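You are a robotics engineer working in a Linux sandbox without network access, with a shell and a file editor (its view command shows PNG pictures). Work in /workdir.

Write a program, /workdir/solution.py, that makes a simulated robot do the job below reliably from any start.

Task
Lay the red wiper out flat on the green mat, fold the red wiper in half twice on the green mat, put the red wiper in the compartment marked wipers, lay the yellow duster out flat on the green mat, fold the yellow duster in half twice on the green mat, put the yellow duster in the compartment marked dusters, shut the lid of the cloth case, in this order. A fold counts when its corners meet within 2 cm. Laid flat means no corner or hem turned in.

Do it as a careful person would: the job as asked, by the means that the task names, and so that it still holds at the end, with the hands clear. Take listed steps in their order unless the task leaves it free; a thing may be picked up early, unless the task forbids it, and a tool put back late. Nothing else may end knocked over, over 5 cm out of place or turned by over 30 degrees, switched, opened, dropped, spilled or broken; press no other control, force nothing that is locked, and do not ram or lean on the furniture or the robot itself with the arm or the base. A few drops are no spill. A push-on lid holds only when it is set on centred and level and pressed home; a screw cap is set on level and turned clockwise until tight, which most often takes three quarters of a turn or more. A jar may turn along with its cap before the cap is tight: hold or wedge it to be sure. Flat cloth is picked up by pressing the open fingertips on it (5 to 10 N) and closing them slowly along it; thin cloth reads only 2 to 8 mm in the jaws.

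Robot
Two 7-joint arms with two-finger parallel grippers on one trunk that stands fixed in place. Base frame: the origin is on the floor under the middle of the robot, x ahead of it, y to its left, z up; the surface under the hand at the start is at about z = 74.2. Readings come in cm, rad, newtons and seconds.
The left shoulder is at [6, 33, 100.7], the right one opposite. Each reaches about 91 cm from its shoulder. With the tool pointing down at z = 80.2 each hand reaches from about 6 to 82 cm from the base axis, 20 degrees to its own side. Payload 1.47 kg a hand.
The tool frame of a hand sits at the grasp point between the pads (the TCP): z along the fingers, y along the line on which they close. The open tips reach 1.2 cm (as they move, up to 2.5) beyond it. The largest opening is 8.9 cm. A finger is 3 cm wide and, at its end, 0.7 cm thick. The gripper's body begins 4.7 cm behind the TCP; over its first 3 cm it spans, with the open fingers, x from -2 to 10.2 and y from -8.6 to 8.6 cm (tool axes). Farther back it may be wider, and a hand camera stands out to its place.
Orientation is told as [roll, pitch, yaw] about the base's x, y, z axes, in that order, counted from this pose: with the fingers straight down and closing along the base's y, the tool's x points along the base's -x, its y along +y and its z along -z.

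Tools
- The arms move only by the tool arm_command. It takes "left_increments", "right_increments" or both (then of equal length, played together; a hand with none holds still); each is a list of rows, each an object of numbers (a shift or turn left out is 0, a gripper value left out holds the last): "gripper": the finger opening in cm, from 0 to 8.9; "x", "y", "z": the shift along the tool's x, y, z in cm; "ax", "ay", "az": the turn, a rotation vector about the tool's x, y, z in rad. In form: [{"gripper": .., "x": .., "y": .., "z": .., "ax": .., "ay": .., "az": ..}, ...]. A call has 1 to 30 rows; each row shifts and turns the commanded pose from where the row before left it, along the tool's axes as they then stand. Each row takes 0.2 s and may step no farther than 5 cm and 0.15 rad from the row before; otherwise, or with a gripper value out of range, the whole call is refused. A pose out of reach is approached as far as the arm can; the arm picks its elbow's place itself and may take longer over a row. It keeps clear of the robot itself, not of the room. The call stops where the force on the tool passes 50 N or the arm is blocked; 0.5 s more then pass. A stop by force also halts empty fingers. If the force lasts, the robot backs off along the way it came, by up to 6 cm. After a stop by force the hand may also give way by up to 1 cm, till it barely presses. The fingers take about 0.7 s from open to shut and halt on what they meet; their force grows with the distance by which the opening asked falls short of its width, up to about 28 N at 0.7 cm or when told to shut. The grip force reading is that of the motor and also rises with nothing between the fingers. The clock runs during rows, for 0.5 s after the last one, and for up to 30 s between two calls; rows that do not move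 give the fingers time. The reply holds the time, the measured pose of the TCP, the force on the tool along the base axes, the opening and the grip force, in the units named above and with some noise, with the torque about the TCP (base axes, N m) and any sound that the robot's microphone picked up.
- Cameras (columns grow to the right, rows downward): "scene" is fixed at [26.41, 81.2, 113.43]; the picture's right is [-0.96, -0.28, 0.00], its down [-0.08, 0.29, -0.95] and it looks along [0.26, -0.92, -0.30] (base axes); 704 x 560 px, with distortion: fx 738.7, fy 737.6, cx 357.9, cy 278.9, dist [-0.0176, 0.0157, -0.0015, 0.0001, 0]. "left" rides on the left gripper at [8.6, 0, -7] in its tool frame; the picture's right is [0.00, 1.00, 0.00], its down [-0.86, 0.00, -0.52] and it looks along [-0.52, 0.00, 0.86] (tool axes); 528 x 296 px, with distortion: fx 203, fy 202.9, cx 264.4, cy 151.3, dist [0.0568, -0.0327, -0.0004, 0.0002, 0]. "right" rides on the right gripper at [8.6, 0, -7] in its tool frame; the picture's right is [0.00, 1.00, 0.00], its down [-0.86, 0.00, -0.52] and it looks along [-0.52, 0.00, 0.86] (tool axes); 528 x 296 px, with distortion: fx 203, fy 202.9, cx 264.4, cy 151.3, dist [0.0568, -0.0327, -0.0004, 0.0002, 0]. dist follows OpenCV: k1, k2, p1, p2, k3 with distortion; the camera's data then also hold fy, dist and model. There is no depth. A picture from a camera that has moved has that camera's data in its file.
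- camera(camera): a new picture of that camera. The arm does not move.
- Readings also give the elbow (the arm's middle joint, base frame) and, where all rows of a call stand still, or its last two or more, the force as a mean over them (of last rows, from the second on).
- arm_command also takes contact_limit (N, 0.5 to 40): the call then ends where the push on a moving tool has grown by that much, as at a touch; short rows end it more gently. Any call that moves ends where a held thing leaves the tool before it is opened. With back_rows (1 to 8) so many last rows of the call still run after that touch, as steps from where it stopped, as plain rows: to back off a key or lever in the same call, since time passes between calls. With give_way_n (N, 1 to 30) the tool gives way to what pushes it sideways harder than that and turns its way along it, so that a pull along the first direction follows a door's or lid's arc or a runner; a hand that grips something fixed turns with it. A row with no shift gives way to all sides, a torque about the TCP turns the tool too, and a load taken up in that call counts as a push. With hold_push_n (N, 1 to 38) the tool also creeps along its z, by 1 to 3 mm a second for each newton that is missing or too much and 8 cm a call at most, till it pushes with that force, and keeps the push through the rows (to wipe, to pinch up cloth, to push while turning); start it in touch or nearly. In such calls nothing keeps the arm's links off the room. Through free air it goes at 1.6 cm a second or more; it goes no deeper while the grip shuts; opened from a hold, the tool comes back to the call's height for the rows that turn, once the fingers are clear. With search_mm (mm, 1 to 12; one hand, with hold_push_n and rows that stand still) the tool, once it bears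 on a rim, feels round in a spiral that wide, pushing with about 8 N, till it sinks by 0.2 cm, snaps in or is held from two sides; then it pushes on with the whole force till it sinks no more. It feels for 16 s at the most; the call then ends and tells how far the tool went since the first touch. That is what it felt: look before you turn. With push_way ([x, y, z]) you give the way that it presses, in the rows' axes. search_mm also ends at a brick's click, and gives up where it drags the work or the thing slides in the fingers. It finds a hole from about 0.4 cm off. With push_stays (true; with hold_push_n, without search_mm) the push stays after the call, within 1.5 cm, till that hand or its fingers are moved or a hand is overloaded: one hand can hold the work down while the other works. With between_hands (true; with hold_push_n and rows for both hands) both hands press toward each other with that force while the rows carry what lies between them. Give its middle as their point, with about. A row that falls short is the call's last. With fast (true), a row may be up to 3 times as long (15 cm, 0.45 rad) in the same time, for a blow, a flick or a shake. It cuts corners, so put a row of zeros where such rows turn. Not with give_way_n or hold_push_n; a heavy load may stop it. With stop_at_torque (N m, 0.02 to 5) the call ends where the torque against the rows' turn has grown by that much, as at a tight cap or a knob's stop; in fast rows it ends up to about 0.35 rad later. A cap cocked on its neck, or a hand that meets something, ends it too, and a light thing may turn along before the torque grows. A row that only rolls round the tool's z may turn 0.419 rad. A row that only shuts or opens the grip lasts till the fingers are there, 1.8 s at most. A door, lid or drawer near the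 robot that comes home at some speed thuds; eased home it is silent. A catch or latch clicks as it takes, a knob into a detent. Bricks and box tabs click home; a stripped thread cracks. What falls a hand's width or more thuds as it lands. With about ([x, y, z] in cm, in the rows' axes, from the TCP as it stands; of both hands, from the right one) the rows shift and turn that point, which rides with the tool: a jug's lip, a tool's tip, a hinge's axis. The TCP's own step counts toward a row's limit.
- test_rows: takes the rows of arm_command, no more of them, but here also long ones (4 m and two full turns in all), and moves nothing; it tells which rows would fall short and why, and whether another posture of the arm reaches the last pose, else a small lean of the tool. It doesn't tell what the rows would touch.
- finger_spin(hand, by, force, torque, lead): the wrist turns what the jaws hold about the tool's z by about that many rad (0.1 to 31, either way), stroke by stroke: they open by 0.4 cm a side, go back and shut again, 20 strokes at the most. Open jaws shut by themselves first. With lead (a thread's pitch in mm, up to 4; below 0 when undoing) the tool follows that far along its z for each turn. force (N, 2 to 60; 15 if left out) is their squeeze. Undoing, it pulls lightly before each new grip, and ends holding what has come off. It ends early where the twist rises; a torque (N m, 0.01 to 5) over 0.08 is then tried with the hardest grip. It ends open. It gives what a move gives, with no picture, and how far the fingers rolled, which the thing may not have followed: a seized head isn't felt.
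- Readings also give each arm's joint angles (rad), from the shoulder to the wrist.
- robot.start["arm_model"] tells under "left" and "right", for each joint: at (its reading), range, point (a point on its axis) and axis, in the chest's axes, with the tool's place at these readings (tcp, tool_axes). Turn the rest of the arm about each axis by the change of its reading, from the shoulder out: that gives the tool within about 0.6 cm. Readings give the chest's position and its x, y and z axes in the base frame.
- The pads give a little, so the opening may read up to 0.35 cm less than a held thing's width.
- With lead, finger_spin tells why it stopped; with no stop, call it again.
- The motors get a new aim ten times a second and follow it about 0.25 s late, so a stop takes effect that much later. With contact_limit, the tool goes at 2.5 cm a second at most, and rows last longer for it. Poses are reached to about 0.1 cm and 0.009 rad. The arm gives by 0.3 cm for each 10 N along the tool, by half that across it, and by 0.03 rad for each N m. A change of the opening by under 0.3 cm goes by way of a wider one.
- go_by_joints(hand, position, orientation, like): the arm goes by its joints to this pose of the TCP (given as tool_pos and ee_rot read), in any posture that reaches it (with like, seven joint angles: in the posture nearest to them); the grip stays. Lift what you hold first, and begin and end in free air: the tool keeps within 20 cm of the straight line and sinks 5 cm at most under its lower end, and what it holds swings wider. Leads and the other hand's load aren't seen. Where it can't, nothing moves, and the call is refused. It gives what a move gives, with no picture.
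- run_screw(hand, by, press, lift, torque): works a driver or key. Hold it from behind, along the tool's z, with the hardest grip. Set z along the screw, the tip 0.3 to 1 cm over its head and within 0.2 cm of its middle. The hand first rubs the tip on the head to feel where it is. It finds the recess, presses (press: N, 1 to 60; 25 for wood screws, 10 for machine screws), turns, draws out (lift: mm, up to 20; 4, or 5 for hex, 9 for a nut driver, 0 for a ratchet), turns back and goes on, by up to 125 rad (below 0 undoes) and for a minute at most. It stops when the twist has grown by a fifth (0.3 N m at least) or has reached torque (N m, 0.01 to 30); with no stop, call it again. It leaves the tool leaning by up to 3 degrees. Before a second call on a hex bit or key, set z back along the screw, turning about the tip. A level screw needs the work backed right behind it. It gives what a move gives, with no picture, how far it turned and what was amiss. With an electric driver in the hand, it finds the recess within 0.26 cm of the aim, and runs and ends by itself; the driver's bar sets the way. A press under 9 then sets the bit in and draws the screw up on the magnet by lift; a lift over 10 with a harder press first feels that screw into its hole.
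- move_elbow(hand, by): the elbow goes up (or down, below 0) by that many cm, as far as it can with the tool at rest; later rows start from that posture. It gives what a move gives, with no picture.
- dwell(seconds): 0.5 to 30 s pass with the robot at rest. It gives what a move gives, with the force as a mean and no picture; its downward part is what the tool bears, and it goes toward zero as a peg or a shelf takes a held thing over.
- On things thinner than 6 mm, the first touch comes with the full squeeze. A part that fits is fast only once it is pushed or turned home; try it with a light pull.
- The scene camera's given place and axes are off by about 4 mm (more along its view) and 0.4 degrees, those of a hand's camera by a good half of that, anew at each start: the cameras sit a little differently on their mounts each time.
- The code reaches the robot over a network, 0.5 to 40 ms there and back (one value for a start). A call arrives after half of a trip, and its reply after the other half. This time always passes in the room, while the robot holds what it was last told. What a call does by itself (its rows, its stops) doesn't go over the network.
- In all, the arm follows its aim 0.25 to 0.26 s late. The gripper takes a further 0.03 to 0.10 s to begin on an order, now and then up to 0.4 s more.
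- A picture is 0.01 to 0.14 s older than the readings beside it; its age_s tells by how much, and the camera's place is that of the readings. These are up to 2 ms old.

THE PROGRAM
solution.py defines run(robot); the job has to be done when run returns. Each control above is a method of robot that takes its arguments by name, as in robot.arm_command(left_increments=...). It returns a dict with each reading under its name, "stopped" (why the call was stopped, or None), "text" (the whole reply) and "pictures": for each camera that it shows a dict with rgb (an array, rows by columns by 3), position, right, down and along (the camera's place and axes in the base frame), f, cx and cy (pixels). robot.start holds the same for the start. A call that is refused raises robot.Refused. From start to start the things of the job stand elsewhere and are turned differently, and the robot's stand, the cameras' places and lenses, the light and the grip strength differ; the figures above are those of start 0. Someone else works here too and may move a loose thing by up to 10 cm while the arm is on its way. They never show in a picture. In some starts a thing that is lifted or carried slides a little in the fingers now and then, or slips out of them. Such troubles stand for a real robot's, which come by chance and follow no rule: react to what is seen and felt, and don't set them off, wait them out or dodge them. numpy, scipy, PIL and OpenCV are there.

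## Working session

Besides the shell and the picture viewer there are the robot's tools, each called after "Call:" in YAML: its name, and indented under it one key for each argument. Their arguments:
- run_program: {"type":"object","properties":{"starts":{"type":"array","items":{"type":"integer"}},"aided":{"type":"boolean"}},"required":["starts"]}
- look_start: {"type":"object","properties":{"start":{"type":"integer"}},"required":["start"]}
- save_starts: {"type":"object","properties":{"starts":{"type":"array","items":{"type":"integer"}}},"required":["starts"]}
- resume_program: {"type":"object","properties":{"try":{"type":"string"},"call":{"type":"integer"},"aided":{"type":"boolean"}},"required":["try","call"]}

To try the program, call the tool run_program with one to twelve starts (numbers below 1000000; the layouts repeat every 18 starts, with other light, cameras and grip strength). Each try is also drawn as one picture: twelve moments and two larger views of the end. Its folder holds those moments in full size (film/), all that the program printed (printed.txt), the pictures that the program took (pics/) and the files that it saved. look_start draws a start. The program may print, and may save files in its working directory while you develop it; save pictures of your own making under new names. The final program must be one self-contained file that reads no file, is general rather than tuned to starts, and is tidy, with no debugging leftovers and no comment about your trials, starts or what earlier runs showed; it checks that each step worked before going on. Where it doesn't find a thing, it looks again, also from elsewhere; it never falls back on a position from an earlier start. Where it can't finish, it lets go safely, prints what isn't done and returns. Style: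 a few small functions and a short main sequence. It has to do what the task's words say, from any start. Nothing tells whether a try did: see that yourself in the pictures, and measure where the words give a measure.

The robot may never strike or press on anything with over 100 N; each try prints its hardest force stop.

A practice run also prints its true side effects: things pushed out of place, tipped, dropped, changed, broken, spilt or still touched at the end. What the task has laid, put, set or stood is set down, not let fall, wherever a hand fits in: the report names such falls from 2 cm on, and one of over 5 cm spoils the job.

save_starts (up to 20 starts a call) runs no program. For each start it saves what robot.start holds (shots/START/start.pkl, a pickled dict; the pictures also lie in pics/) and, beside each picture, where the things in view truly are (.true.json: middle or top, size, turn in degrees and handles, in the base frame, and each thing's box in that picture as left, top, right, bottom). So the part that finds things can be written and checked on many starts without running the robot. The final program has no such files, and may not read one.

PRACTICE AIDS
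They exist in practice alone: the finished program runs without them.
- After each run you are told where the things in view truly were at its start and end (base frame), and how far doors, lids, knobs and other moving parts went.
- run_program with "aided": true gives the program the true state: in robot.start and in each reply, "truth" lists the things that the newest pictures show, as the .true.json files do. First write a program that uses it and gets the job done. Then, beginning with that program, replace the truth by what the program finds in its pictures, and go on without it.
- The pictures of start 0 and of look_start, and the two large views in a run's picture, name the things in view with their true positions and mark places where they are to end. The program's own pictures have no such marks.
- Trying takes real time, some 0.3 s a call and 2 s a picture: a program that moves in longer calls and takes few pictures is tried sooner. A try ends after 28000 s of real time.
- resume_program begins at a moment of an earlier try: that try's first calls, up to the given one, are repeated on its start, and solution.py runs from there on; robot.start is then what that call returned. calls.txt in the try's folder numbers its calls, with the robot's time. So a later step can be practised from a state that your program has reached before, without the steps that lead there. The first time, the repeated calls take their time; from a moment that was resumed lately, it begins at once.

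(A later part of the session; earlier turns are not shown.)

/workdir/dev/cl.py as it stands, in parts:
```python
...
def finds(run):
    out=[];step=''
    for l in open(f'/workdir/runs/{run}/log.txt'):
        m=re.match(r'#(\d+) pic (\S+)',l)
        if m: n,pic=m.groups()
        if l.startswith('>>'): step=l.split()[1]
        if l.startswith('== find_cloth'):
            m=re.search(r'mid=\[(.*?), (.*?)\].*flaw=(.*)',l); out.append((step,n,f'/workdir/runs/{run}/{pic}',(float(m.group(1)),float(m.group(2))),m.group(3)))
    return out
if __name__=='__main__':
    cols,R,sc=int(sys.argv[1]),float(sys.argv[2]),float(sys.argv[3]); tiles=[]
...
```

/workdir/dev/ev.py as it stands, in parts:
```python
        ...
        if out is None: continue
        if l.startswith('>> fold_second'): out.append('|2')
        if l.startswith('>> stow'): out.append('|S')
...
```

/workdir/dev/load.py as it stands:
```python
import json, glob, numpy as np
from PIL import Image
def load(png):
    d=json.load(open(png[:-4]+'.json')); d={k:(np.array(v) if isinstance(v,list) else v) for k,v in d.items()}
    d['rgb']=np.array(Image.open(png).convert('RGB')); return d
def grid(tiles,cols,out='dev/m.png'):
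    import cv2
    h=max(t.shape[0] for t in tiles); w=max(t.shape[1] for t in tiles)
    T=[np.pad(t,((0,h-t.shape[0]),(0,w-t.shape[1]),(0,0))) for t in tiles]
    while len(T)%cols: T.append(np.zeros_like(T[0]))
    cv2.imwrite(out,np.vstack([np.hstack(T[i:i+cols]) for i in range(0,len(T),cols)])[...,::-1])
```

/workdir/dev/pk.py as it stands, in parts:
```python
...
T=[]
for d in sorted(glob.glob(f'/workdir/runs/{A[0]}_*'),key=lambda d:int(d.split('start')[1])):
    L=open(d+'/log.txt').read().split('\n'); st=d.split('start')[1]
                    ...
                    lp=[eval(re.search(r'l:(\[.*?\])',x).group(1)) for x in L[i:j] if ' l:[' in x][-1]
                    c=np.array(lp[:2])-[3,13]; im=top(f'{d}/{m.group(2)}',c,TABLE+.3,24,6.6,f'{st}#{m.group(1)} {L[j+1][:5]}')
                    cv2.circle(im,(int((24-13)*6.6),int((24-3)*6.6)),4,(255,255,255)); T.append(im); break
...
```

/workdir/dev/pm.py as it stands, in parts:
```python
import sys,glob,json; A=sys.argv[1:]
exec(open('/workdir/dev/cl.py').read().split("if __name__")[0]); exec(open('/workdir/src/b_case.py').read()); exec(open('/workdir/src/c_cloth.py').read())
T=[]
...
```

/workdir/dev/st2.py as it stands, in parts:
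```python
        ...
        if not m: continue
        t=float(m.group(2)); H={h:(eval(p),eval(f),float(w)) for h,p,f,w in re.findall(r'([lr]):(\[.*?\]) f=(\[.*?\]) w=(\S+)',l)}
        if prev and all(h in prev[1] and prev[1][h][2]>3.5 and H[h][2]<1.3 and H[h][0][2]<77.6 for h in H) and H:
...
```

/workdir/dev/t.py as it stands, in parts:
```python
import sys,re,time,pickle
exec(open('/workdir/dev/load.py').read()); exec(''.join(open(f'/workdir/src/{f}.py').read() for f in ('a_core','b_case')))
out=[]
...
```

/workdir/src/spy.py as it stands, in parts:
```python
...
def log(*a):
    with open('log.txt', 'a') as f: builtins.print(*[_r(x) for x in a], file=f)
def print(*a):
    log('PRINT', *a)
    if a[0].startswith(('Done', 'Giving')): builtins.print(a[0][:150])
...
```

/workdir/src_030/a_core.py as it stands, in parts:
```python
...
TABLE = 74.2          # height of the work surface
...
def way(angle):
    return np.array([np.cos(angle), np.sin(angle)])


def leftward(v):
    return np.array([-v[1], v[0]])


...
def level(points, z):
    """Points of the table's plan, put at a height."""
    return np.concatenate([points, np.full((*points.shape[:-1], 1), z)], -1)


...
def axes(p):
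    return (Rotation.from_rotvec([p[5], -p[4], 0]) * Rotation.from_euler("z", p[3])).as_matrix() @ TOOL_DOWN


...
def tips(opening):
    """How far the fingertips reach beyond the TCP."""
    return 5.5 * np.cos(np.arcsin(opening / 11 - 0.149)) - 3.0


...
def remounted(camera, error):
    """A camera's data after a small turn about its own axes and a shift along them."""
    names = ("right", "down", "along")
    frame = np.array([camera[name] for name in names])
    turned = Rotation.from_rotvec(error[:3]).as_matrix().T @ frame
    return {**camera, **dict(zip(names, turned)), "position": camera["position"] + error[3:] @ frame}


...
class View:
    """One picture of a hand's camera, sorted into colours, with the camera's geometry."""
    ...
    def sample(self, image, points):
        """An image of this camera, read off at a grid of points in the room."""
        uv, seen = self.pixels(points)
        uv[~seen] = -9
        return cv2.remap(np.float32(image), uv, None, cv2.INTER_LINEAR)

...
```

```bash
cd /workdir; cat > dev/corner.py <<'E'
# corner.py RUN : the right finger's low corner against the hems, in the 'o' snaps
import sys,glob,json,pickle; A=sys.argv[1:]
exec(open('/workdir/dev/cl.py').read().split("if __name__")[0])
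R=[]
for d in sorted(glob.glob(f'/workdir/runs/{A[0]}_*'),key=lambda d:int(d.split('start')[1])):
    L=open(d+'/log.txt').read().split('\n'); st=d.split('start')[1]; mount=np.zeros(6); colour='red'; npa=0; H=[]
    for i,l in enumerate(L):
        if l.startswith('MOUNT'): mount=np.array(json.loads(re.search(r'\[.*?\]',l).group(0)))
        if l.startswith('>> fold_second'): H=[]
        if l.startswith('HEMS'): H.append([float(x) for x in l.split()[1:]])
        if l=='SNAP o':
            m=re.match(r'#(\d+) pic (\S+) (\[.*\]) (\S+)',L[i+1]); p=np.array(eval(m.group(3))); w=float(m.group(4))
            v=View(remounted(load(f'{d}/{m.group(2)}'),mount)); F=axes(p)
            c=p[:3]+F@[1.5,0,tips(w)]; inw=way(p[3]); sc=30
            dep=np.arange(-1.5,2.5,1/sc); t=np.arange(-3.3,3.3,1/sc)
            P=level(c[:2]+dep[:,None,None]*inw+t[:,None]*leftward(inw),TABLE+0.12)
            im=np.dstack([v.sample(v.camera['rgb'][...,k],P) for k in range(3)])
            colour=max(('red','yellow'),key=lambda k:v.sample(v.colour[k],P).sum())
            tint=im[...,0]-im[...,1]*0.8; mid=np.abs(t)<1.8; tt=tint[:,mid].mean(1); lo,hi=np.median(tt[:15]),np.median(tt[60:75])
            edge=dep[np.argmax(tt>(lo+hi)/2)]
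            g=im.mean(-1,keepdims=True); im=im+1.2*(g-cv2.GaussianBlur(g,(0,0),sc*.3)[...,None]); im=np.uint8(np.clip(im,0,255)).copy()
            for k in (-1,0,1,2): cv2.line(im,(0,int((k+1.5)*sc)),(20 if k==0 else 6,int((k+1.5)*sc)),(255,255,255))
            jaws=[eval(x[5:]) for x in L[i:i+9] if x.startswith('JAWS')][:1]
            fs=[eval(re.findall(r'f=(\[.*?\])',x)[-1]) for x in (L[i-1],L[i+2])]; q=eval(re.findall(r'q=(\[.*?\])',L[i+2])[-1])
            w1=float(re.findall(r'w=(\S+)',L[i+2])[-1]); p1=np.array(eval(re.search(r'r:(\[.*?\])',L[i+2]).group(1)))
            nxt=[x for x in L[i:i+60] if x.startswith(('>> stow','PRINT'))][0]
            res='good' if nxt.startswith('>>') else 'jaws' if 'jaws' in nxt else 'pack' if 'packet' in nxt else 'stop'
            dp=[f'{d}/'+L[j+1].split()[2] for j in range(i,i+12) if L[j]=='SNAP d']
            R.append(dict(id=f'{st}#{m.group(1)}',colour=colour,H=H,edge=edge,cz=c[2]-TABLE,fs=fs,q=q,w1=w1,mv=[(p1-p[:3])[:2]@inw,(p1-p[:3])[:2]@leftward(inw),(p1-p[:3])[2]],J=jaws[0][1] if jaws else 0,res=res,im=im,lean=np.hypot(*p[4:]),o=f'{d}/{m.group(2)}',d=dp[0] if dp else None))
pickle.dump(R,open(f'/workdir/dev/corner{A[0]}.pkl','wb'))
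for colour in ('red','yellow'):
    S=sorted([r for r in R if r['colour']==colour],key=lambda r:r['edge']); T=[]
    for r in S:
        print(colour[0],r['id'],'edge=%.2f b=%.2f n=%d cz=%.2f lean=%.2f'%(r['edge'],r['H'][-1][1],len(r['H']),r['cz'],r['lean']),'F=%.0f,%.0f'%(r['fs'][0][2],r['fs'][1][2]),'mv',np.round(r['mv'],2),'w',r['w1'],r['J'],r['res'])
        im=r['im'].copy(); cv2.putText(im,f"{r['id']} {r['J']} {r['res']}",(22,12),0,.42,(255,255,255) if r['res']!='good' else (0,255,0)); T.append(im)
    grid(T,8,f'/workdir/dev/m_{colour}.png')
E
python3 dev/corner.py 031
```

```text
r 1020#192 edge=-0.73 b=0.90 n=2 cz=0.14 lean=0.45 F=8,6 mv [-0.03  0.02  0.12] w 0.29 0.29 good
r 1022#559 edge=-0.73 b=1.10 n=2 cz=0.15 lean=0.45 F=9,15 mv [-0.01 -0.1   0.13] w 0.36 0.36 good
r 1009#208 edge=-0.67 b=1.15 n=3 cz=0.17 lean=0.45 F=10,8 mv [-0.02  0.09 -0.01] w 0.41 0.34 good
r 1013#819 edge=-0.67 b=1.00 n=2 cz=0.14 lean=0.45 F=9,8 mv [ 0.1  -0.12  0.11] w 0.29 0.29 pack
r 1025#487 edge=-0.67 b=0.75 n=4 cz=0.18 lean=0.45 F=7,18 mv [-0.08 -0.04  0.04] w 0.25 0.25 jaws
r 1019#358 edge=-0.63 b=1.00 n=2 cz=0.12 lean=0.45 F=7,9 mv [0.03 0.1  0.05] w 0.36 0.36 good
r 1022#442 edge=-0.63 b=0.80 n=3 cz=0.13 lean=0.44 F=9,4 mv [-0.02 -0.09  0.14] w 0.28 0.28 pack
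r 1025#579 edge=-0.63 b=1.15 n=3 cz=0.07 lean=0.45 F=8,10 mv [-0.03  0.09  0.13] w 0.36 0.32 good
r 1017#895 edge=-0.57 b=0.95 n=2 cz=0.16 lean=0.46 F=7,10 mv [ 0.12 -0.22  0.13] w 0.38 0.36 good
r 1008#315 edge=-0.53 b=0.80 n=2 cz=0.15 lean=0.45 F=9,2 mv [ 0.01 -0.12  0.17] w 0.3 0.3 good
r 1013#317 edge=-0.53 b=0.65 n=2 cz=0.17 lean=0.45 F=8,8 mv [ 0.17 -0.07  0.06] w 0.35 0.27 pack
r 1013#1044 edge=-0.47 b=0.83 n=2 cz=0.11 lean=0.45 F=8,7 mv [0.09 0.2  0.05] w 0.34 0.29 good
r 1019#233 edge=-0.47 b=0.65 n=4 cz=0.19 lean=0.45 F=8,8 mv [-0.01 -0.04  0.01] w 0.29 0.26 pack
r 1013#559 edge=-0.43 b=0.85 n=2 cz=0.16 lean=0.45 F=8,11 mv [ 0.13 -0.19  0.29] w 0.39 0.32 good
r 1017#217 edge=-0.43 b=0.70 n=2 cz=0.14 lean=0.45 F=8,11 mv [0.05 0.23 0.13] w 1.06 1.06 jaws
r 1019#150 edge=-0.43 b=0.75 n=2 cz=0.14 lean=0.45 F=7,16 mv [0.09 0.09 0.06] w 0.25 0.25 jaws
r 1015#198 edge=-0.40 b=0.65 n=2 cz=0.15 lean=0.46 F=9,7 mv [-0.09 -0.02  0.08] w 0.38 0.38 good
r 1017#765 edge=-0.40 b=0.60 n=3 cz=0.27 lean=0.45 F=8,8 mv [-0.05 -0.09  0.02] w 0.27 0.27 pack
r 1024#231 edge=-0.40 b=0.70 n=4 cz=0.15 lean=0.45 F=9,17 mv [-0.1  -0.01  0.02] w 0.28 0.28 pack
r 1024#478 edge=-0.40 b=0.70 n=4 cz=0.13 lean=0.44 F=9,10 mv [ 0.12 -0.03  0.15] w 0.59 0.32 good
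r 1017#404 edge=-0.33 b=0.80 n=2 cz=0.13 lean=0.45 F=8,9 mv [0.08 0.19 0.12] w 0.34 0.34 good
r 1010#447 edge=-0.30 b=0.80 n=2 cz=0.14 lean=0.46 F=10,9 mv [ 0.09 -0.12  0.07] w 0.33 0.24 jaws
r 1010#516 edge=-0.23 b=0.80 n=2 cz=0.14 lean=0.45 F=8,10 mv [0.13 0.03 0.05] w 0.31 0.28 good
r 1017#288 edge=-0.23 b=0.70 n=2 cz=0.14 lean=0.45 F=8,11 mv [0.08 0.08 0.07] w 0.89 0.81 jaws
r 1010#186 edge=-0.20 b=0.80 n=2 cz=0.15 lean=0.45 F=7,8 mv [ 0.09 -0.15  0.04] w 0.43 0.37 good
r 1010#378 edge=-0.20 b=0.65 n=3 cz=0.17 lean=0.45 F=8,10 mv [ 0.06 -0.04  0.08] w 0.22 0.22 jaws
r 1014#214 edge=0.00 b=0.80 n=2 cz=0.11 lean=0.46 F=8,8 mv [-0.01  0.01  0.03] w 0.33 0.27 good
y 1025#1294 edge=-0.93 b=1.15 n=3 cz=0.15 lean=0.45 F=9,8 mv [ 0.1  -0.2   0.09] w 0.24 0.24 jaws
y 1025#950 edge=-0.80 b=0.75 n=2 cz=0.15 lean=0.45 F=9,10 mv [-0.01  0.1   0.1 ] w 0.24 0.24 jaws
y 1008#874 edge=-0.73 b=1.05 n=3 cz=0.09 lean=0.45 F=8,10 mv [0.02 0.12 0.08] w 0.33 0.25 jaws
y 1019#749 edge=-0.73 b=0.90 n=2 cz=0.19 lean=0.45 F=9,7 mv [-0.01  0.11  0.09] w 0.28 0.28 pack
y 1019#1060 edge=-0.73 b=0.85 n=2 cz=0.18 lean=0.46 F=8,4 mv [-0.03  0.04  0.11] w 0.24 0.24 jaws
y 1019#1136 edge=-0.73 b=0.92 n=2 cz=0.25 lean=0.45 F=7,10 mv [ 0.07 -0.11  0.03] w 0.37 0.37 good
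y 1020#1426 edge=-0.73 b=0.90 n=2 cz=0.15 lean=0.45 F=7,2 mv [-0.21  0.04  0.13] w 0.24 0.24 jaws
y 1025#1447 edge=-0.73 b=0.95 n=2 cz=0.14 lean=0.45 F=9,7 mv [ 0.06 -0.02  0.12] w 0.31 0.31 good
y 1025#1116 edge=-0.70 b=0.85 n=4 cz=0.15 lean=0.45 F=8,8 mv [0.   0.09 0.09] w 0.24 0.24 jaws
y 1008#600 edge=-0.67 b=1.15 n=3 cz=0.16 lean=0.45 F=9,8 mv [ 0.02 -0.06  0.03] w 0.35 0 stop
y 1009#483 edge=-0.67 b=0.75 n=2 cz=0.13 lean=0.46 F=8,10 mv [-0.01 -0.    0.1 ] w 0.2 0.2 jaws
y 1009#552 edge=-0.67 b=0.72 n=2 cz=0.16 lean=0.46 F=8,10 mv [0.09 0.12 0.09] w 0.57 0.3 good
y 1025#880 edge=-0.67 b=0.75 n=6 cz=0.15 lean=0.45 F=8,16 mv [-0.1   0.01  0.08] w 0.22 0.22 jaws
y 1025#1186 edge=-0.67 b=0.75 n=2 cz=0.18 lean=0.45 F=9,10 mv [ 0.03 -0.03  0.07] w 0.23 0.23 jaws
y 1008#751 edge=-0.63 b=0.83 n=3 cz=0.10 lean=0.45 F=8,8 mv [0.14 0.11 0.16] w 0.17 0.17 jaws
y 1008#1186 edge=-0.63 b=0.90 n=2 cz=0.15 lean=0.45 F=8,9 mv [0.05 0.02 0.05] w 0.3 0.3 good
y 1020#1350 edge=-0.63 b=0.80 n=4 cz=0.05 lean=0.45 F=8,12 mv [0.11 0.15 0.09] w 0.48 0.24 jaws
y 1020#1493 edge=-0.63 b=0.90 n=2 cz=0.13 lean=0.45 F=9,10 mv [ 0.18 -0.15  0.13] w 0.27 0.27 good
y 1022#801 edge=-0.63 b=0.80 n=2 cz=0.18 lean=0.45 F=7,13 mv [-0.36 -0.06  0.05] w 0.22 0.22 jaws
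y 1025#1019 edge=-0.63 b=0.75 n=2 cz=0.20 lean=0.44 F=7,9 mv [0.01 0.18 0.05] w 0.23 0.2 jaws
y 1022#727 edge=-0.60 b=1.10 n=2 cz=0.17 lean=0.45 F=8,12 mv [ 0.36 -0.04  0.1 ] w 0.31 0.24 jaws
y 1024#1301 edge=-0.60 b=0.90 n=2 cz=0.19 lean=0.45 F=8,10 mv [ 0.   -0.04 -0.04] w 0.29 0.29 pack
y 1008#948 edge=-0.57 b=0.65 n=3 cz=0.15 lean=0.45 F=7,8 mv [-0.04  0.03  0.01] w 0.39 0.28 good
y 1015#526 edge=-0.57 b=0.80 n=4 cz=0.13 lean=0.45 F=8,10 mv [ 0.13 -0.13  0.07] w 0.37 0.29 good
y 1020#904 edge=-0.57 b=0.70 n=2 cz=0.15 lean=0.45 F=7,2 mv [-0.04  0.    0.11] w 0.28 0.28 pack
y 1025#1362 edge=-0.57 b=0.70 n=2 cz=0.19 lean=0.45 F=8,11 mv [ 0.18 -0.01  0.05] w 0.21 0.21 jaws
y 1008#668 edge=-0.53 b=0.65 n=2 cz=0.15 lean=0.45 F=8,11 mv [ 0.24 -0.08  0.1 ] w 0.01 0 stop
y 1013#1797 edge=-0.53 b=0.65 n=2 cz=0.23 lean=0.45 F=9,9 mv [0.05 0.19 0.03] w 0.21 0.21 jaws
y 1020#1261 edge=-0.53 b=0.85 n=2 cz=0.11 lean=0.45 F=9,3 mv [-0.02  0.15  0.14] w 0.29 0.2 jaws
y 1022#913 edge=-0.53 b=0.75 n=2 cz=0.19 lean=0.45 F=8,9 mv [-0.07 -0.12  0.06] w 0.17 0.17 jaws
y 1013#1866 edge=-0.50 b=0.95 n=2 cz=0.08 lean=0.45 F=9,8 mv [-0.06  0.14  0.07] w 0.31 0.29 pack
y 1017#1478 edge=-0.50 b=0.85 n=3 cz=0.15 lean=0.45 F=9,16 mv [-0.07  0.01  0.04] w 0.22 0.17 jaws
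y 1022#982 edge=-0.50 b=0.70 n=2 cz=0.17 lean=0.45 F=10,10 mv [-0.22 -0.04  0.06] w 0.3 0.3 pack
y 1022#1187 edge=-0.50 b=0.70 n=3 cz=0.16 lean=0.45 F=7,9 mv [0.07 0.17 0.11] w 0.35 0.35 good
y 1024#1231 edge=-0.50 b=0.78 n=4 cz=0.20 lean=0.45 F=9,9 mv [-0.01 -0.11  0.1 ] w 0.23 0.23 jaws
y 1024#1856 edge=-0.50 b=1.10 n=2 cz=0.14 lean=0.45 F=7,10 mv [ 0.02 -0.29  0.15] w 0.62 0.39 good
y 1024#1541 edge=-0.47 b=0.72 n=2 cz=0.21 lean=0.45 F=8,6 mv [ 0.06 -0.06  0.02] w 0.22 0.22 jaws
y 1010#1563 edge=-0.43 b=0.83 n=3 cz=0.17 lean=0.45 F=9,8 mv [0.06 0.12 0.09] w 0.26 0.26 pack
y 1013#2012 edge=-0.43 b=0.80 n=2 cz=0.16 lean=0.45 F=8,9 mv [0.04 0.01 0.06] w 0.37 0.37 good
y 1017#1711 edge=-0.43 b=0.70 n=2 cz=0.18 lean=0.45 F=8,8 mv [-0.05  0.23  0.09] w 0.24 0.24 jaws
y 1020#796 edge=-0.43 b=0.65 n=2 cz=0.17 lean=0.45 F=9,7 mv [-0.25 -0.07  0.08] w 0.24 0.24 jaws
y 1009#414 edge=-0.40 b=0.65 n=2 cz=0.14 lean=0.45 F=9,2 mv [-0.14  0.03  0.11] w 0.19 0.19 jaws
y 1010#1164 edge=-0.40 b=0.68 n=4 cz=0.22 lean=0.46 F=8,10 mv [ 0.04 -0.14  0.06] w 0.23 0.23 jaws
y 1013#1587 edge=-0.40 b=0.65 n=2 cz=0.09 lean=0.45 F=8,11 mv [ 0.16 -0.1   0.04] w 0.26 0.26 pack
y 1017#1563 edge=-0.40 b=0.75 n=2 cz=0.16 lean=0.45 F=9,8 mv [ 0.13 -0.15  0.07] w 0.2 0.16 jaws
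y 1017#1789 edge=-0.40 b=0.90 n=2 cz=0.14 lean=0.45 F=8,8 mv [ 0.04 -0.18  0.07] w 0.32 0.28 good
y 1020#728 edge=-0.40 b=0.65 n=2 cz=0.09 lean=0.45 F=9,3 mv [ 0.07 -0.1   0.19] w 0.25 0.25 jaws
y 1024#1625 edge=-0.40 b=0.65 n=2 cz=0.21 lean=0.45 F=10,8 mv [0.09 0.05 0.04] w 0.28 0.28 pack
y 1010#1241 edge=-0.37 b=1.15 n=2 cz=0.11 lean=0.45 F=8,11 mv [ 0.15 -0.28  0.19] w 0.62 0.35 good
y 1017#1259 edge=-0.37 b=0.75 n=4 cz=0.09 lean=0.45 F=7,15 mv [0.12 0.1  0.08] w 0.28 0.28 pack
y 1017#1640 edge=-0.37 b=0.65 n=2 cz=0.13 lean=0.45 F=8,11 mv [-0.03 -0.05  0.09] w 0.03 0 stop
y 1010#1735 edge=-0.33 b=0.62 n=5 cz=0.16 lean=0.45 F=8,10 mv [0.06 0.   0.17] w 0.7 0.34 good
y 1024#1072 edge=-0.33 b=0.65 n=2 cz=0.18 lean=0.45 F=8,9 mv [-0.01  0.    0.09] w 0.24 0.24 jaws
y 1024#1142 edge=-0.33 b=0.80 n=2 cz=0.11 lean=0.45 F=8,10 mv [ 0.14 -0.18  0.13] w 0.6 0.25 jaws
y 1024#1750 edge=-0.33 b=0.65 n=4 cz=0.16 lean=0.45 F=8,8 mv [-0.06  0.01  0.11] w 0.26 0.26 pack
y 1010#922 edge=-0.30 b=1.05 n=2 cz=0.06 lean=0.45 F=8,9 mv [ 0.1  -0.36  0.21] w 0.44 0.34 good
y 1015#413 edge=-0.30 b=0.70 n=2 cz=0.12 lean=0.45 F=10,9 mv [ 0.13 -0.26  0.12] w 0.44 0.39 pack
y 1017#1385 edge=-0.30 b=0.70 n=3 cz=0.16 lean=0.45 F=9,9 mv [-0.12  0.07  0.11] w 0.19 0.19 jaws
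y 1010#796 edge=-0.27 b=0.70 n=5 cz=0.16 lean=0.45 F=7,8 mv [-0.02 -0.07  0.07] w 0.25 0.25 jaws
y 1014#681 edge=-0.23 b=0.65 n=2 cz=0.13 lean=0.45 F=7,8 mv [ 0.03 -0.21  0.08] w 0.4 0.37 good
y 1014#464 edge=-0.17 b=0.86 n=2 cz=0.15 lean=0.46 F=10,10 mv [ 0.1  -0.22  0.18] w 0.68 0.26 pack
```

View /workdir/dev/m_yellow.png

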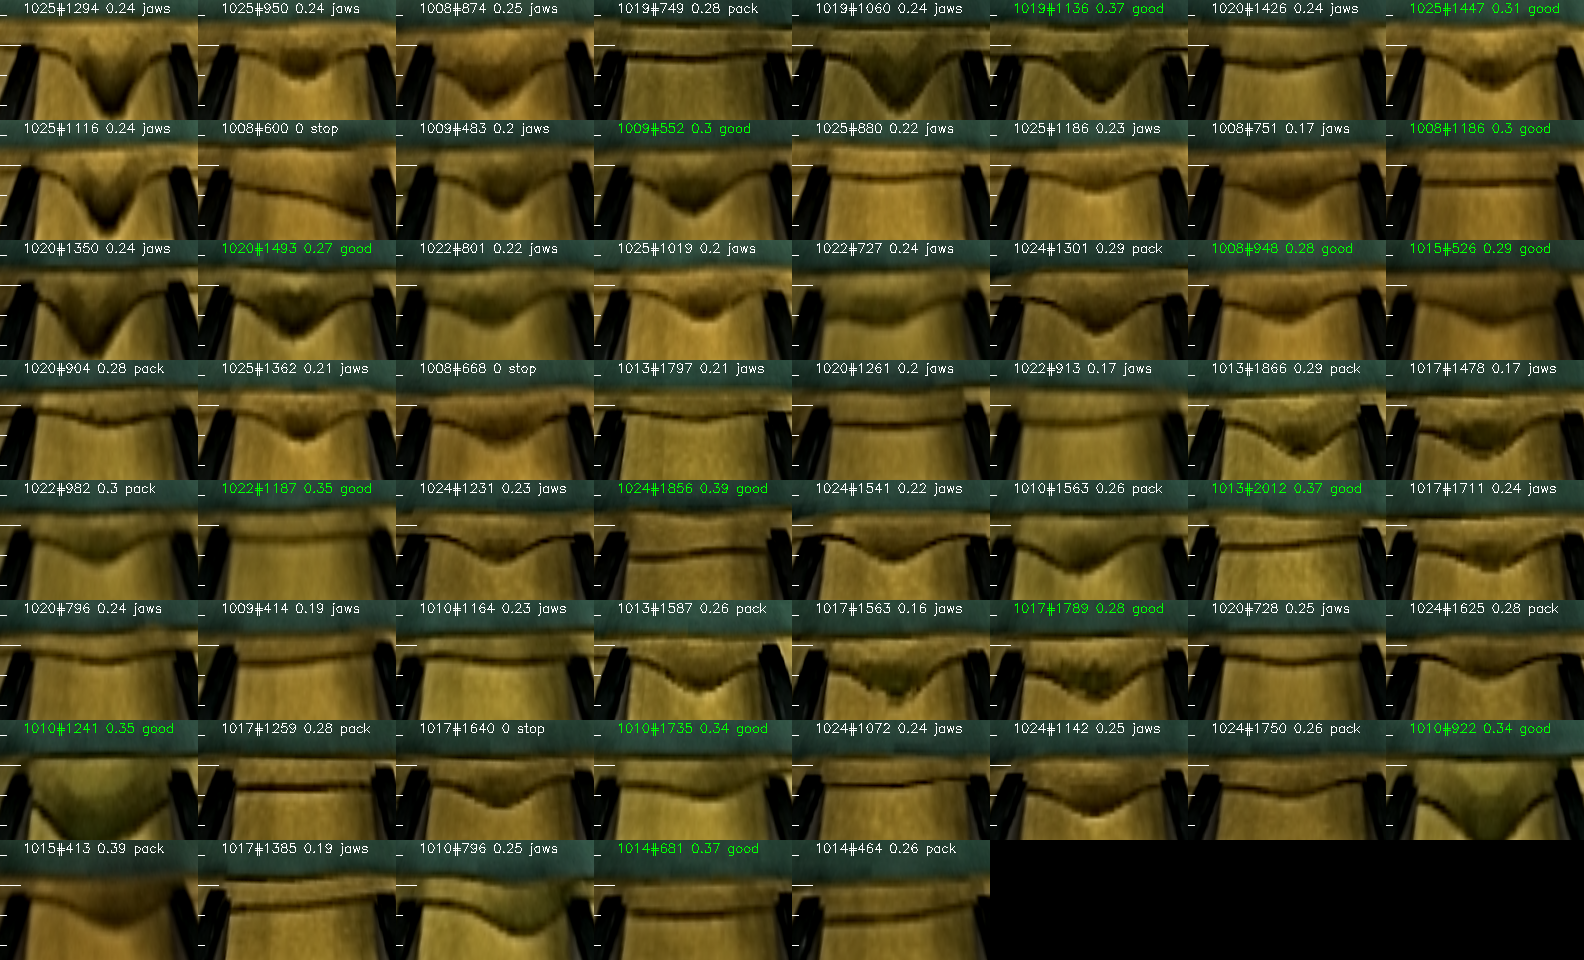

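View /workdir/dev/m_red.png

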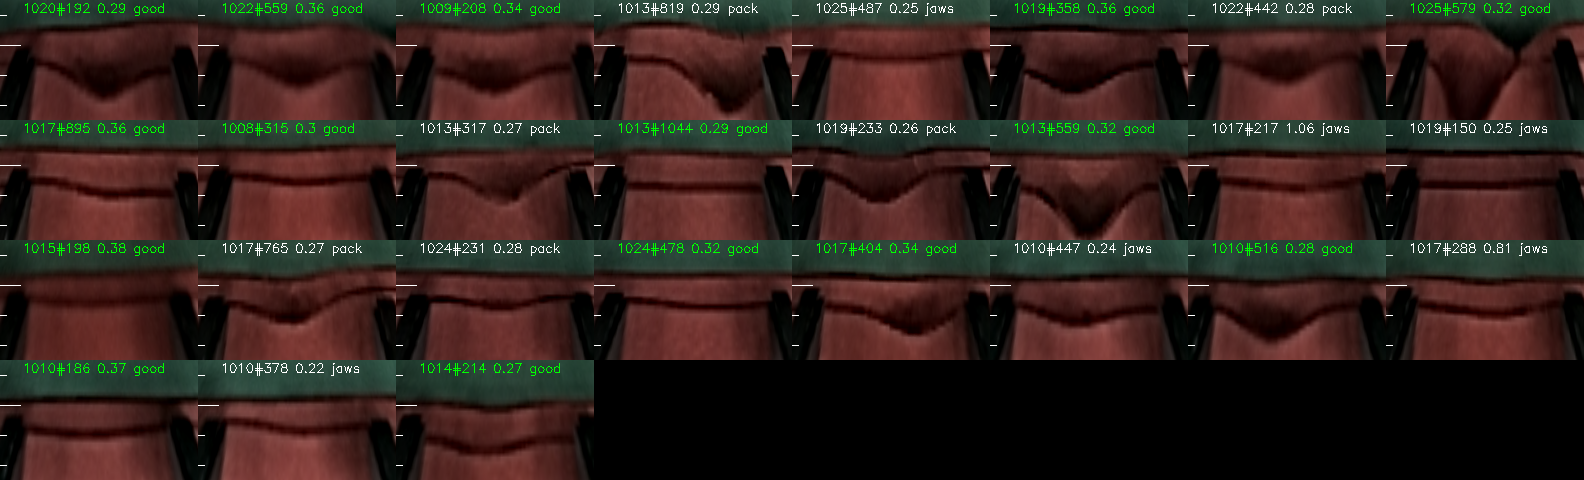

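```bash
cd /workdir; cat > dev/corner2.py <<'E'
import pickle,numpy as np,sys,cv2
from scipy.ndimage import gaussian_filter1d as gf
R=pickle.load(open(f'/workdir/dev/corner{sys.argv[1]}.pkl','rb')); sc=30
dep=np.arange(-1.5,2.5,1/sc); t=np.arange(-3.3,3.3,1/sc)
im2=np.full((640,1300,3),255,np.uint8); rows=[]
for r in R:
    im=r['im'].astype(float); red=im[...,0]; ref=np.median(red[70:100,80:120])
    tipd=[];ed=[];hm=[]
    for s in (-1,1):
        cols=(s*t>2.15)&(s*t<2.75); dark=(im[:,cols].max(-1)<0.33*ref).mean(1)>0.55
        run=np.convolve(dark,np.ones(10),'valid')==10; run[:35]=False
        tipd.append(dep[run.argmax()])
        cols=(s*t>1.55)&(s*t<1.95); tt=(im[...,0]-0.8*im[...,1])[:,cols].mean(1); lo=np.median(tt[:12]); k=np.argmax(tt>lo+0.45*(np.percentile(tt,70)-lo)); ed.append(dep[k])
        d=gf(np.log(red[:,cols].mean(1)+5),2,order=2); d[:k+9]=-9; d[k+55:]=-9; hm.append(dep[d.argmax()])
    tip=np.mean(tipd); r['inset']=tip-np.mean(ed); r['margin']=np.min(hm)-tip; r['bt']=np.mean(hm)-np.mean(ed)
    b=r['H'][-1][1]; rows.append((r['colour'][0],r['id'],tip,r['inset'],r['inset']-0.4*b,b,r['bt'],r['margin'],r['J'],r['res']))
    c={'good':(0,160,0),'jaws':(255,0,0),'pack':(255,150,0),'stop':(0,0,0)}[r['res']]
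    cv2.circle(im2,(int(r['margin']*500+200+650*(r['colour']=='yellow')),int(600-r['inset']*500)),6,c,-1)
for k in (0,650):
    for v in (0,.25,.5,.75): cv2.line(im2,(int(200+k+v*500),0),(int(200+k+v*500),640),(200,200,200)); cv2.line(im2,(0,int(600-v*500)),(1300,int(600-v*500)),(200,200,200))
cv2.imwrite('/workdir/dev/m.png',im2[...,::-1])
import collections
S=collections.defaultdict(list)
for x in rows: S[x[1][:4],x[0]].append(x)
for k,v in S.items(): print(k,len(v),'tip %.2f inset-plan %.2f±%.2f  bt-b %.2f'%(np.median([x[2] for x in v]),np.median([x[4] for x in v]),np.std([x[4] for x in v]),np.median([x[6]-x[5] for x in v])))
for c in 'ry':
  for lo,hi in ((-1,0.05),(0.05,.2),(.2,.35),(.35,2)):
    v=[x for x in rows if x[0]==c and lo<=x[7]<hi]; print(c,lo,hi,sum(x[9]=='good' for x in v),len(v))
E
python3 dev/corner2.py 031
```

```text
('1008', 'r') 1 tip 0.15 inset-plan 0.43±0.00  bt-b 0.22
('1008', 'y') 6 tip 0.14 inset-plan 0.42±0.07  bt-b 0.36
('1009', 'r') 1 tip -0.67 inset-plan -0.43±0.00  bt-b 0.38
('1009', 'y') 3 tip -0.72 inset-plan -0.40±0.11  bt-b 0.28
('1010', 'r') 4 tip -0.68 inset-plan -0.80±0.77  bt-b 0.27
('1010', 'y') 6 tip -0.09 inset-plan -0.15±0.63  bt-b 0.39
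('1013', 'r') 4 tip 0.12 inset-plan 0.28±0.77  bt-b 0.39
('1013', 'y') 4 tip 0.21 inset-plan 0.30±0.15  bt-b 0.23
('1014', 'r') 1 tip -0.43 inset-plan -0.60±0.00  bt-b 0.50
('1014', 'y') 2 tip -0.56 inset-plan -0.66±0.05  bt-b 0.37
('1015', 'r') 1 tip 0.28 inset-plan 0.47±0.00  bt-b 0.28
('1015', 'y') 2 tip 0.24 inset-plan 0.36±0.14  bt-b 0.31
('1017', 'r') 5 tip -0.52 inset-plan -0.29±0.53  bt-b 0.35
('1017', 'y') 7 tip -0.62 inset-plan -0.57±0.44  bt-b 0.32
('1019', 'r') 3 tip 0.12 inset-plan 0.23±0.06  bt-b 0.25
('1019', 'y') 3 tip 0.18 inset-plan 0.56±0.35  bt-b 0.23
('1020', 'r') 1 tip -0.65 inset-plan -0.33±0.00  bt-b 0.55
('1020', 'y') 7 tip 0.10 inset-plan 0.33±0.30  bt-b 0.22
('1022', 'r') 2 tip -0.24 inset-plan -0.00±0.45  bt-b 0.20
('1022', 'y') 5 tip 0.23 inset-plan 0.44±0.06  bt-b 0.23
('1024', 'r') 2 tip -0.11 inset-plan 0.00±0.48  bt-b 0.23
('1024', 'y') 8 tip -0.60 inset-plan -0.46±0.44  bt-b 0.19
('1025', 'r') 2 tip 0.01 inset-plan 0.27±0.28  bt-b 0.35
('1025', 'y') 8 tip 0.13 inset-plan 0.47±0.04  bt-b 0.18
r -1 0.05 0 3
r 0.05 0.2 2 4
r 0.2 0.35 1 4
r 0.35 2 10 14
y -1 0.05 0 5
y 0.05 0.2 1 12
y 0.2 0.35 4 11
y 0.35 2 10 33
```

View /workdir/dev/m.png

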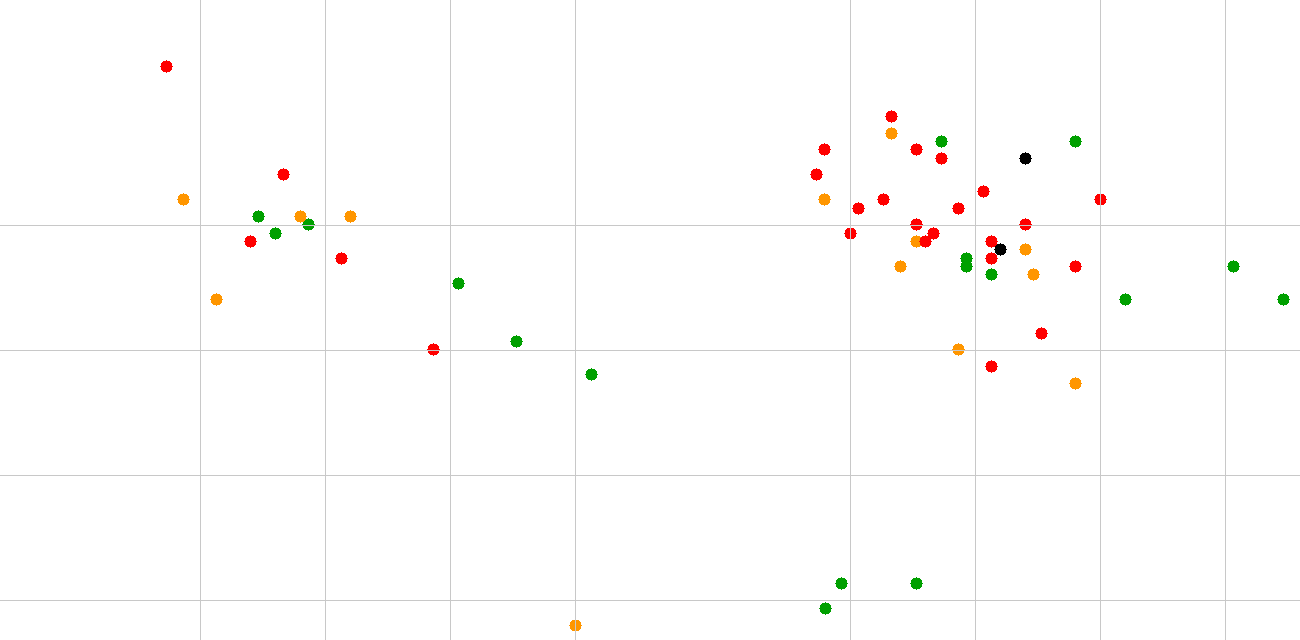

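```bash
cd /workdir; sed -i 's/dark=(im\[:,cols\].max(-1)<0.33\*ref).mean(1)>0.55/dark=((im[:,cols,0]<0.25*ref)\&(im[:,cols,1]<0.42*np.median(im[:12,:,1]))).mean(1)>0.5/; s/np.ones(10),.valid.)==10; run\[:35\]=False/np.ones(16),"valid")==16; run[:40]=False/' dev/corner2.py; python3 dev/corner2.py 031
```

```text
('1008', 'r') 1 tip -0.70 inset-plan -0.42±0.00  bt-b 0.22
('1008', 'y') 6 tip -0.69 inset-plan -0.45±0.43  bt-b 0.36
('1009', 'r') 1 tip -0.67 inset-plan -0.43±0.00  bt-b 0.38
('1009', 'y') 3 tip -0.72 inset-plan -0.40±0.10  bt-b 0.28
('1010', 'r') 4 tip -1.07 inset-plan -1.19±0.48  bt-b 0.27
('1010', 'y') 6 tip -0.45 inset-plan -0.35±0.72  bt-b 0.39
('1013', 'r') 4 tip 0.18 inset-plan 0.33±0.79  bt-b 0.39
('1013', 'y') 4 tip -0.29 inset-plan -0.18±0.52  bt-b 0.23
('1014', 'r') 1 tip -1.50 inset-plan -1.67±0.00  bt-b 0.50
('1014', 'y') 2 tip -0.54 inset-plan -0.64±0.05  bt-b 0.37
('1015', 'r') 1 tip 0.32 inset-plan 0.51±0.00  bt-b 0.28
('1015', 'y') 2 tip 0.31 inset-plan 0.43±0.16  bt-b 0.31
('1017', 'r') 5 tip -0.55 inset-plan -0.52±0.11  bt-b 0.35
('1017', 'y') 7 tip -0.65 inset-plan -0.58±0.06  bt-b 0.32
('1019', 'r') 3 tip 0.25 inset-plan 0.32±0.12  bt-b 0.25
('1019', 'y') 3 tip 0.25 inset-plan 0.58±0.38  bt-b 0.23
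('1020', 'r') 1 tip -0.65 inset-plan -0.33±0.00  bt-b 0.55
('1020', 'y') 7 tip -0.72 inset-plan -0.43±0.26  bt-b 0.22
('1022', 'r') 2 tip -0.21 inset-plan 0.03±0.47  bt-b 0.20
('1022', 'y') 5 tip 0.17 inset-plan 0.42±0.45  bt-b 0.23
('1024', 'r') 2 tip -0.61 inset-plan -0.50±0.02  bt-b 0.23
('1024', 'y') 8 tip -0.60 inset-plan -0.51±0.08  bt-b 0.19
('1025', 'r') 2 tip 0.03 inset-plan 0.29±0.30  bt-b 0.35
('1025', 'y') 8 tip 0.13 inset-plan 0.50±0.30  bt-b 0.18
r -1 0.05 0 2
r 0.05 0.2 1 3
r 0.2 0.35 0 1
r 0.35 2 11 17
y -1 0.05 0 3
y 0.05 0.2 3 11
y 0.2 0.35 1 2
y 0.35 2 11 44
```

View /workdir/dev/m.png

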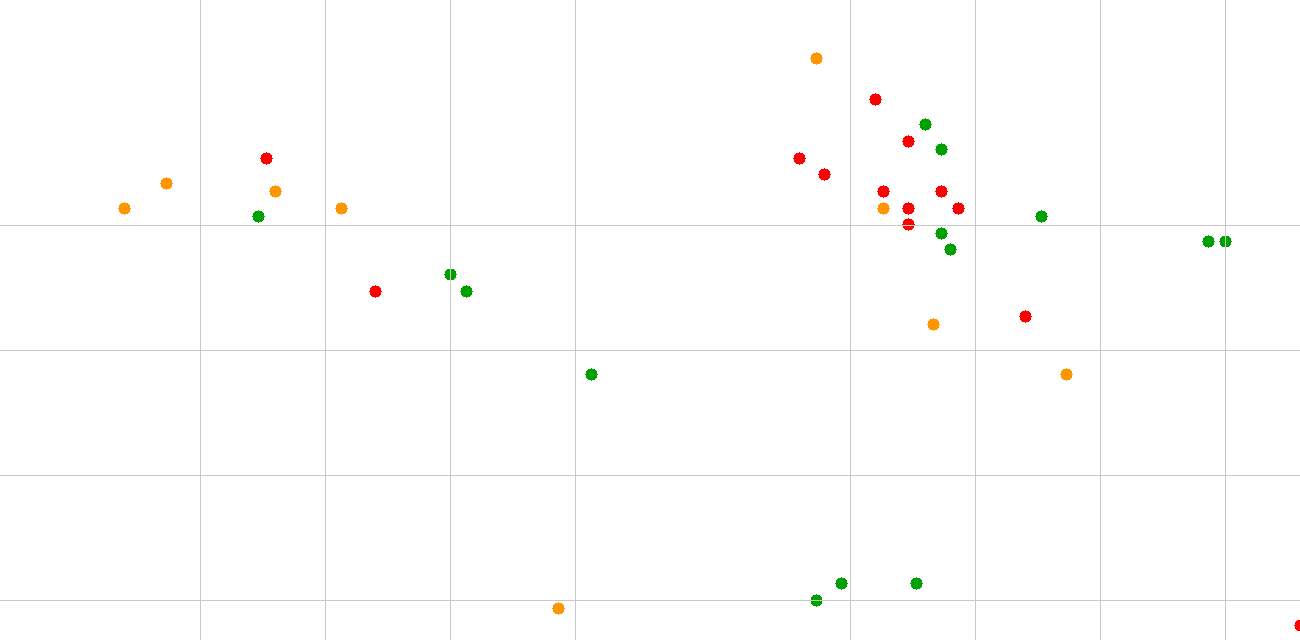

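```bash
cd /workdir; python3 - <<'E'
s=open('dev/corner2.py').read()
i=s.index("        cols=(s*t>2.15)"); j=s.index("        cols=(s*t>1.55)")
s=s[:i]+s[j:]
s=s.replace("        d=gf(","        c2=(s*t>2.2)&(s*t<2.7); prof=red[:,c2].mean(1); top_=k+np.argmax(prof[k:k+14]); tipd.append(dep[top_+np.argmax(prof[top_:]<0.45*prof[top_])])\n        d=gf(")
open('dev/corner2.py','w').write(s)
E
python3 dev/corner2.py 031
```

```text
('1008', 'r') 1 tip 0.17 inset-plan 0.45±0.00  bt-b 0.22
('1008', 'y') 6 tip 0.06 inset-plan 0.31±0.07  bt-b 0.36
('1009', 'r') 1 tip 0.32 inset-plan 0.56±0.00  bt-b 0.38
('1009', 'y') 3 tip 0.08 inset-plan 0.38±0.07  bt-b 0.28
('1010', 'r') 4 tip 0.54 inset-plan 0.44±0.06  bt-b 0.27
('1010', 'y') 6 tip 0.40 inset-plan 0.48±0.14  bt-b 0.39
('1013', 'r') 4 tip 0.12 inset-plan 0.26±0.12  bt-b 0.39
('1013', 'y') 4 tip 0.13 inset-plan 0.27±0.14  bt-b 0.23
('1014', 'r') 1 tip 0.38 inset-plan 0.21±0.00  bt-b 0.50
('1014', 'y') 2 tip 0.23 inset-plan 0.12±0.05  bt-b 0.37
('1015', 'r') 1 tip 0.25 inset-plan 0.44±0.00  bt-b 0.28
('1015', 'y') 2 tip 0.23 inset-plan 0.35±0.13  bt-b 0.31
('1017', 'r') 5 tip 0.33 inset-plan 0.42±0.12  bt-b 0.35
('1017', 'y') 7 tip 0.27 inset-plan 0.33±0.03  bt-b 0.32
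('1019', 'r') 3 tip 0.10 inset-plan 0.22±0.06  bt-b 0.25
('1019', 'y') 3 tip 0.18 inset-plan 0.57±0.03  bt-b 0.23
('1020', 'r') 1 tip 0.13 inset-plan 0.46±0.00  bt-b 0.55
('1020', 'y') 7 tip 0.10 inset-plan 0.39±0.13  bt-b 0.22
('1022', 'r') 2 tip 0.26 inset-plan 0.50±0.07  bt-b 0.20
('1022', 'y') 5 tip 0.20 inset-plan 0.40±0.06  bt-b 0.23
('1024', 'r') 2 tip 0.36 inset-plan 0.47±0.03  bt-b 0.23
('1024', 'y') 8 tip 0.35 inset-plan 0.43±0.08  bt-b 0.19
('1025', 'r') 2 tip 0.00 inset-plan 0.26±0.31  bt-b 0.35
('1025', 'y') 8 tip 0.08 inset-plan 0.45±0.03  bt-b 0.18
r -1 0.05 0 3
r 0.05 0.2 4 7
r 0.2 0.35 3 6
r 0.35 2 8 11
y -1 0.05 0 4
y 0.05 0.2 1 19
y 0.2 0.35 8 20
y 0.35 2 6 18
```

View /workdir/dev/m.png

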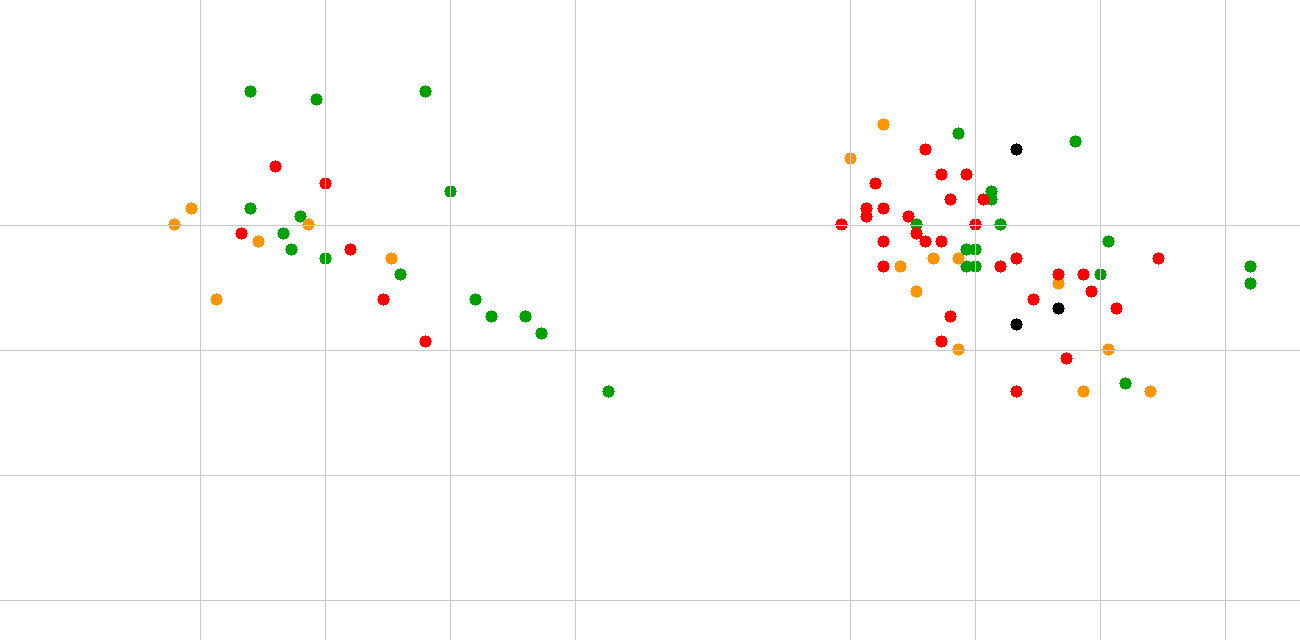

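```bash
cd /workdir; cat >> dev/corner2.py <<'E'
exec(open('/workdir/dev/load.py').read())
T=[]
for r in sorted([r for r in R if r['colour']=='yellow' and r['d']],key=lambda r:-r['margin'])[:24]:
    im=np.uint8(np.clip(load(r['d'])['rgb'][140:235,204:324].astype(float)*1.5,0,255)); im=cv2.resize(im,None,fx=2.2,fy=2.2,interpolation=cv2.INTER_CUBIC)
    cv2.putText(im,f"{r['id']} m{r['margin']:.2f} i{r['inset']:.2f} {r['w1']}>{r['J']} {r['res']}",(2,200),0,.38,(255,255,255) if r['res']!='good' else (0,255,0)); T.append(im)
grid(T,6,'/workdir/dev/m.png')
E
python3 dev/corner2.py 031 >/dev/null
```

```text
(no output)
```

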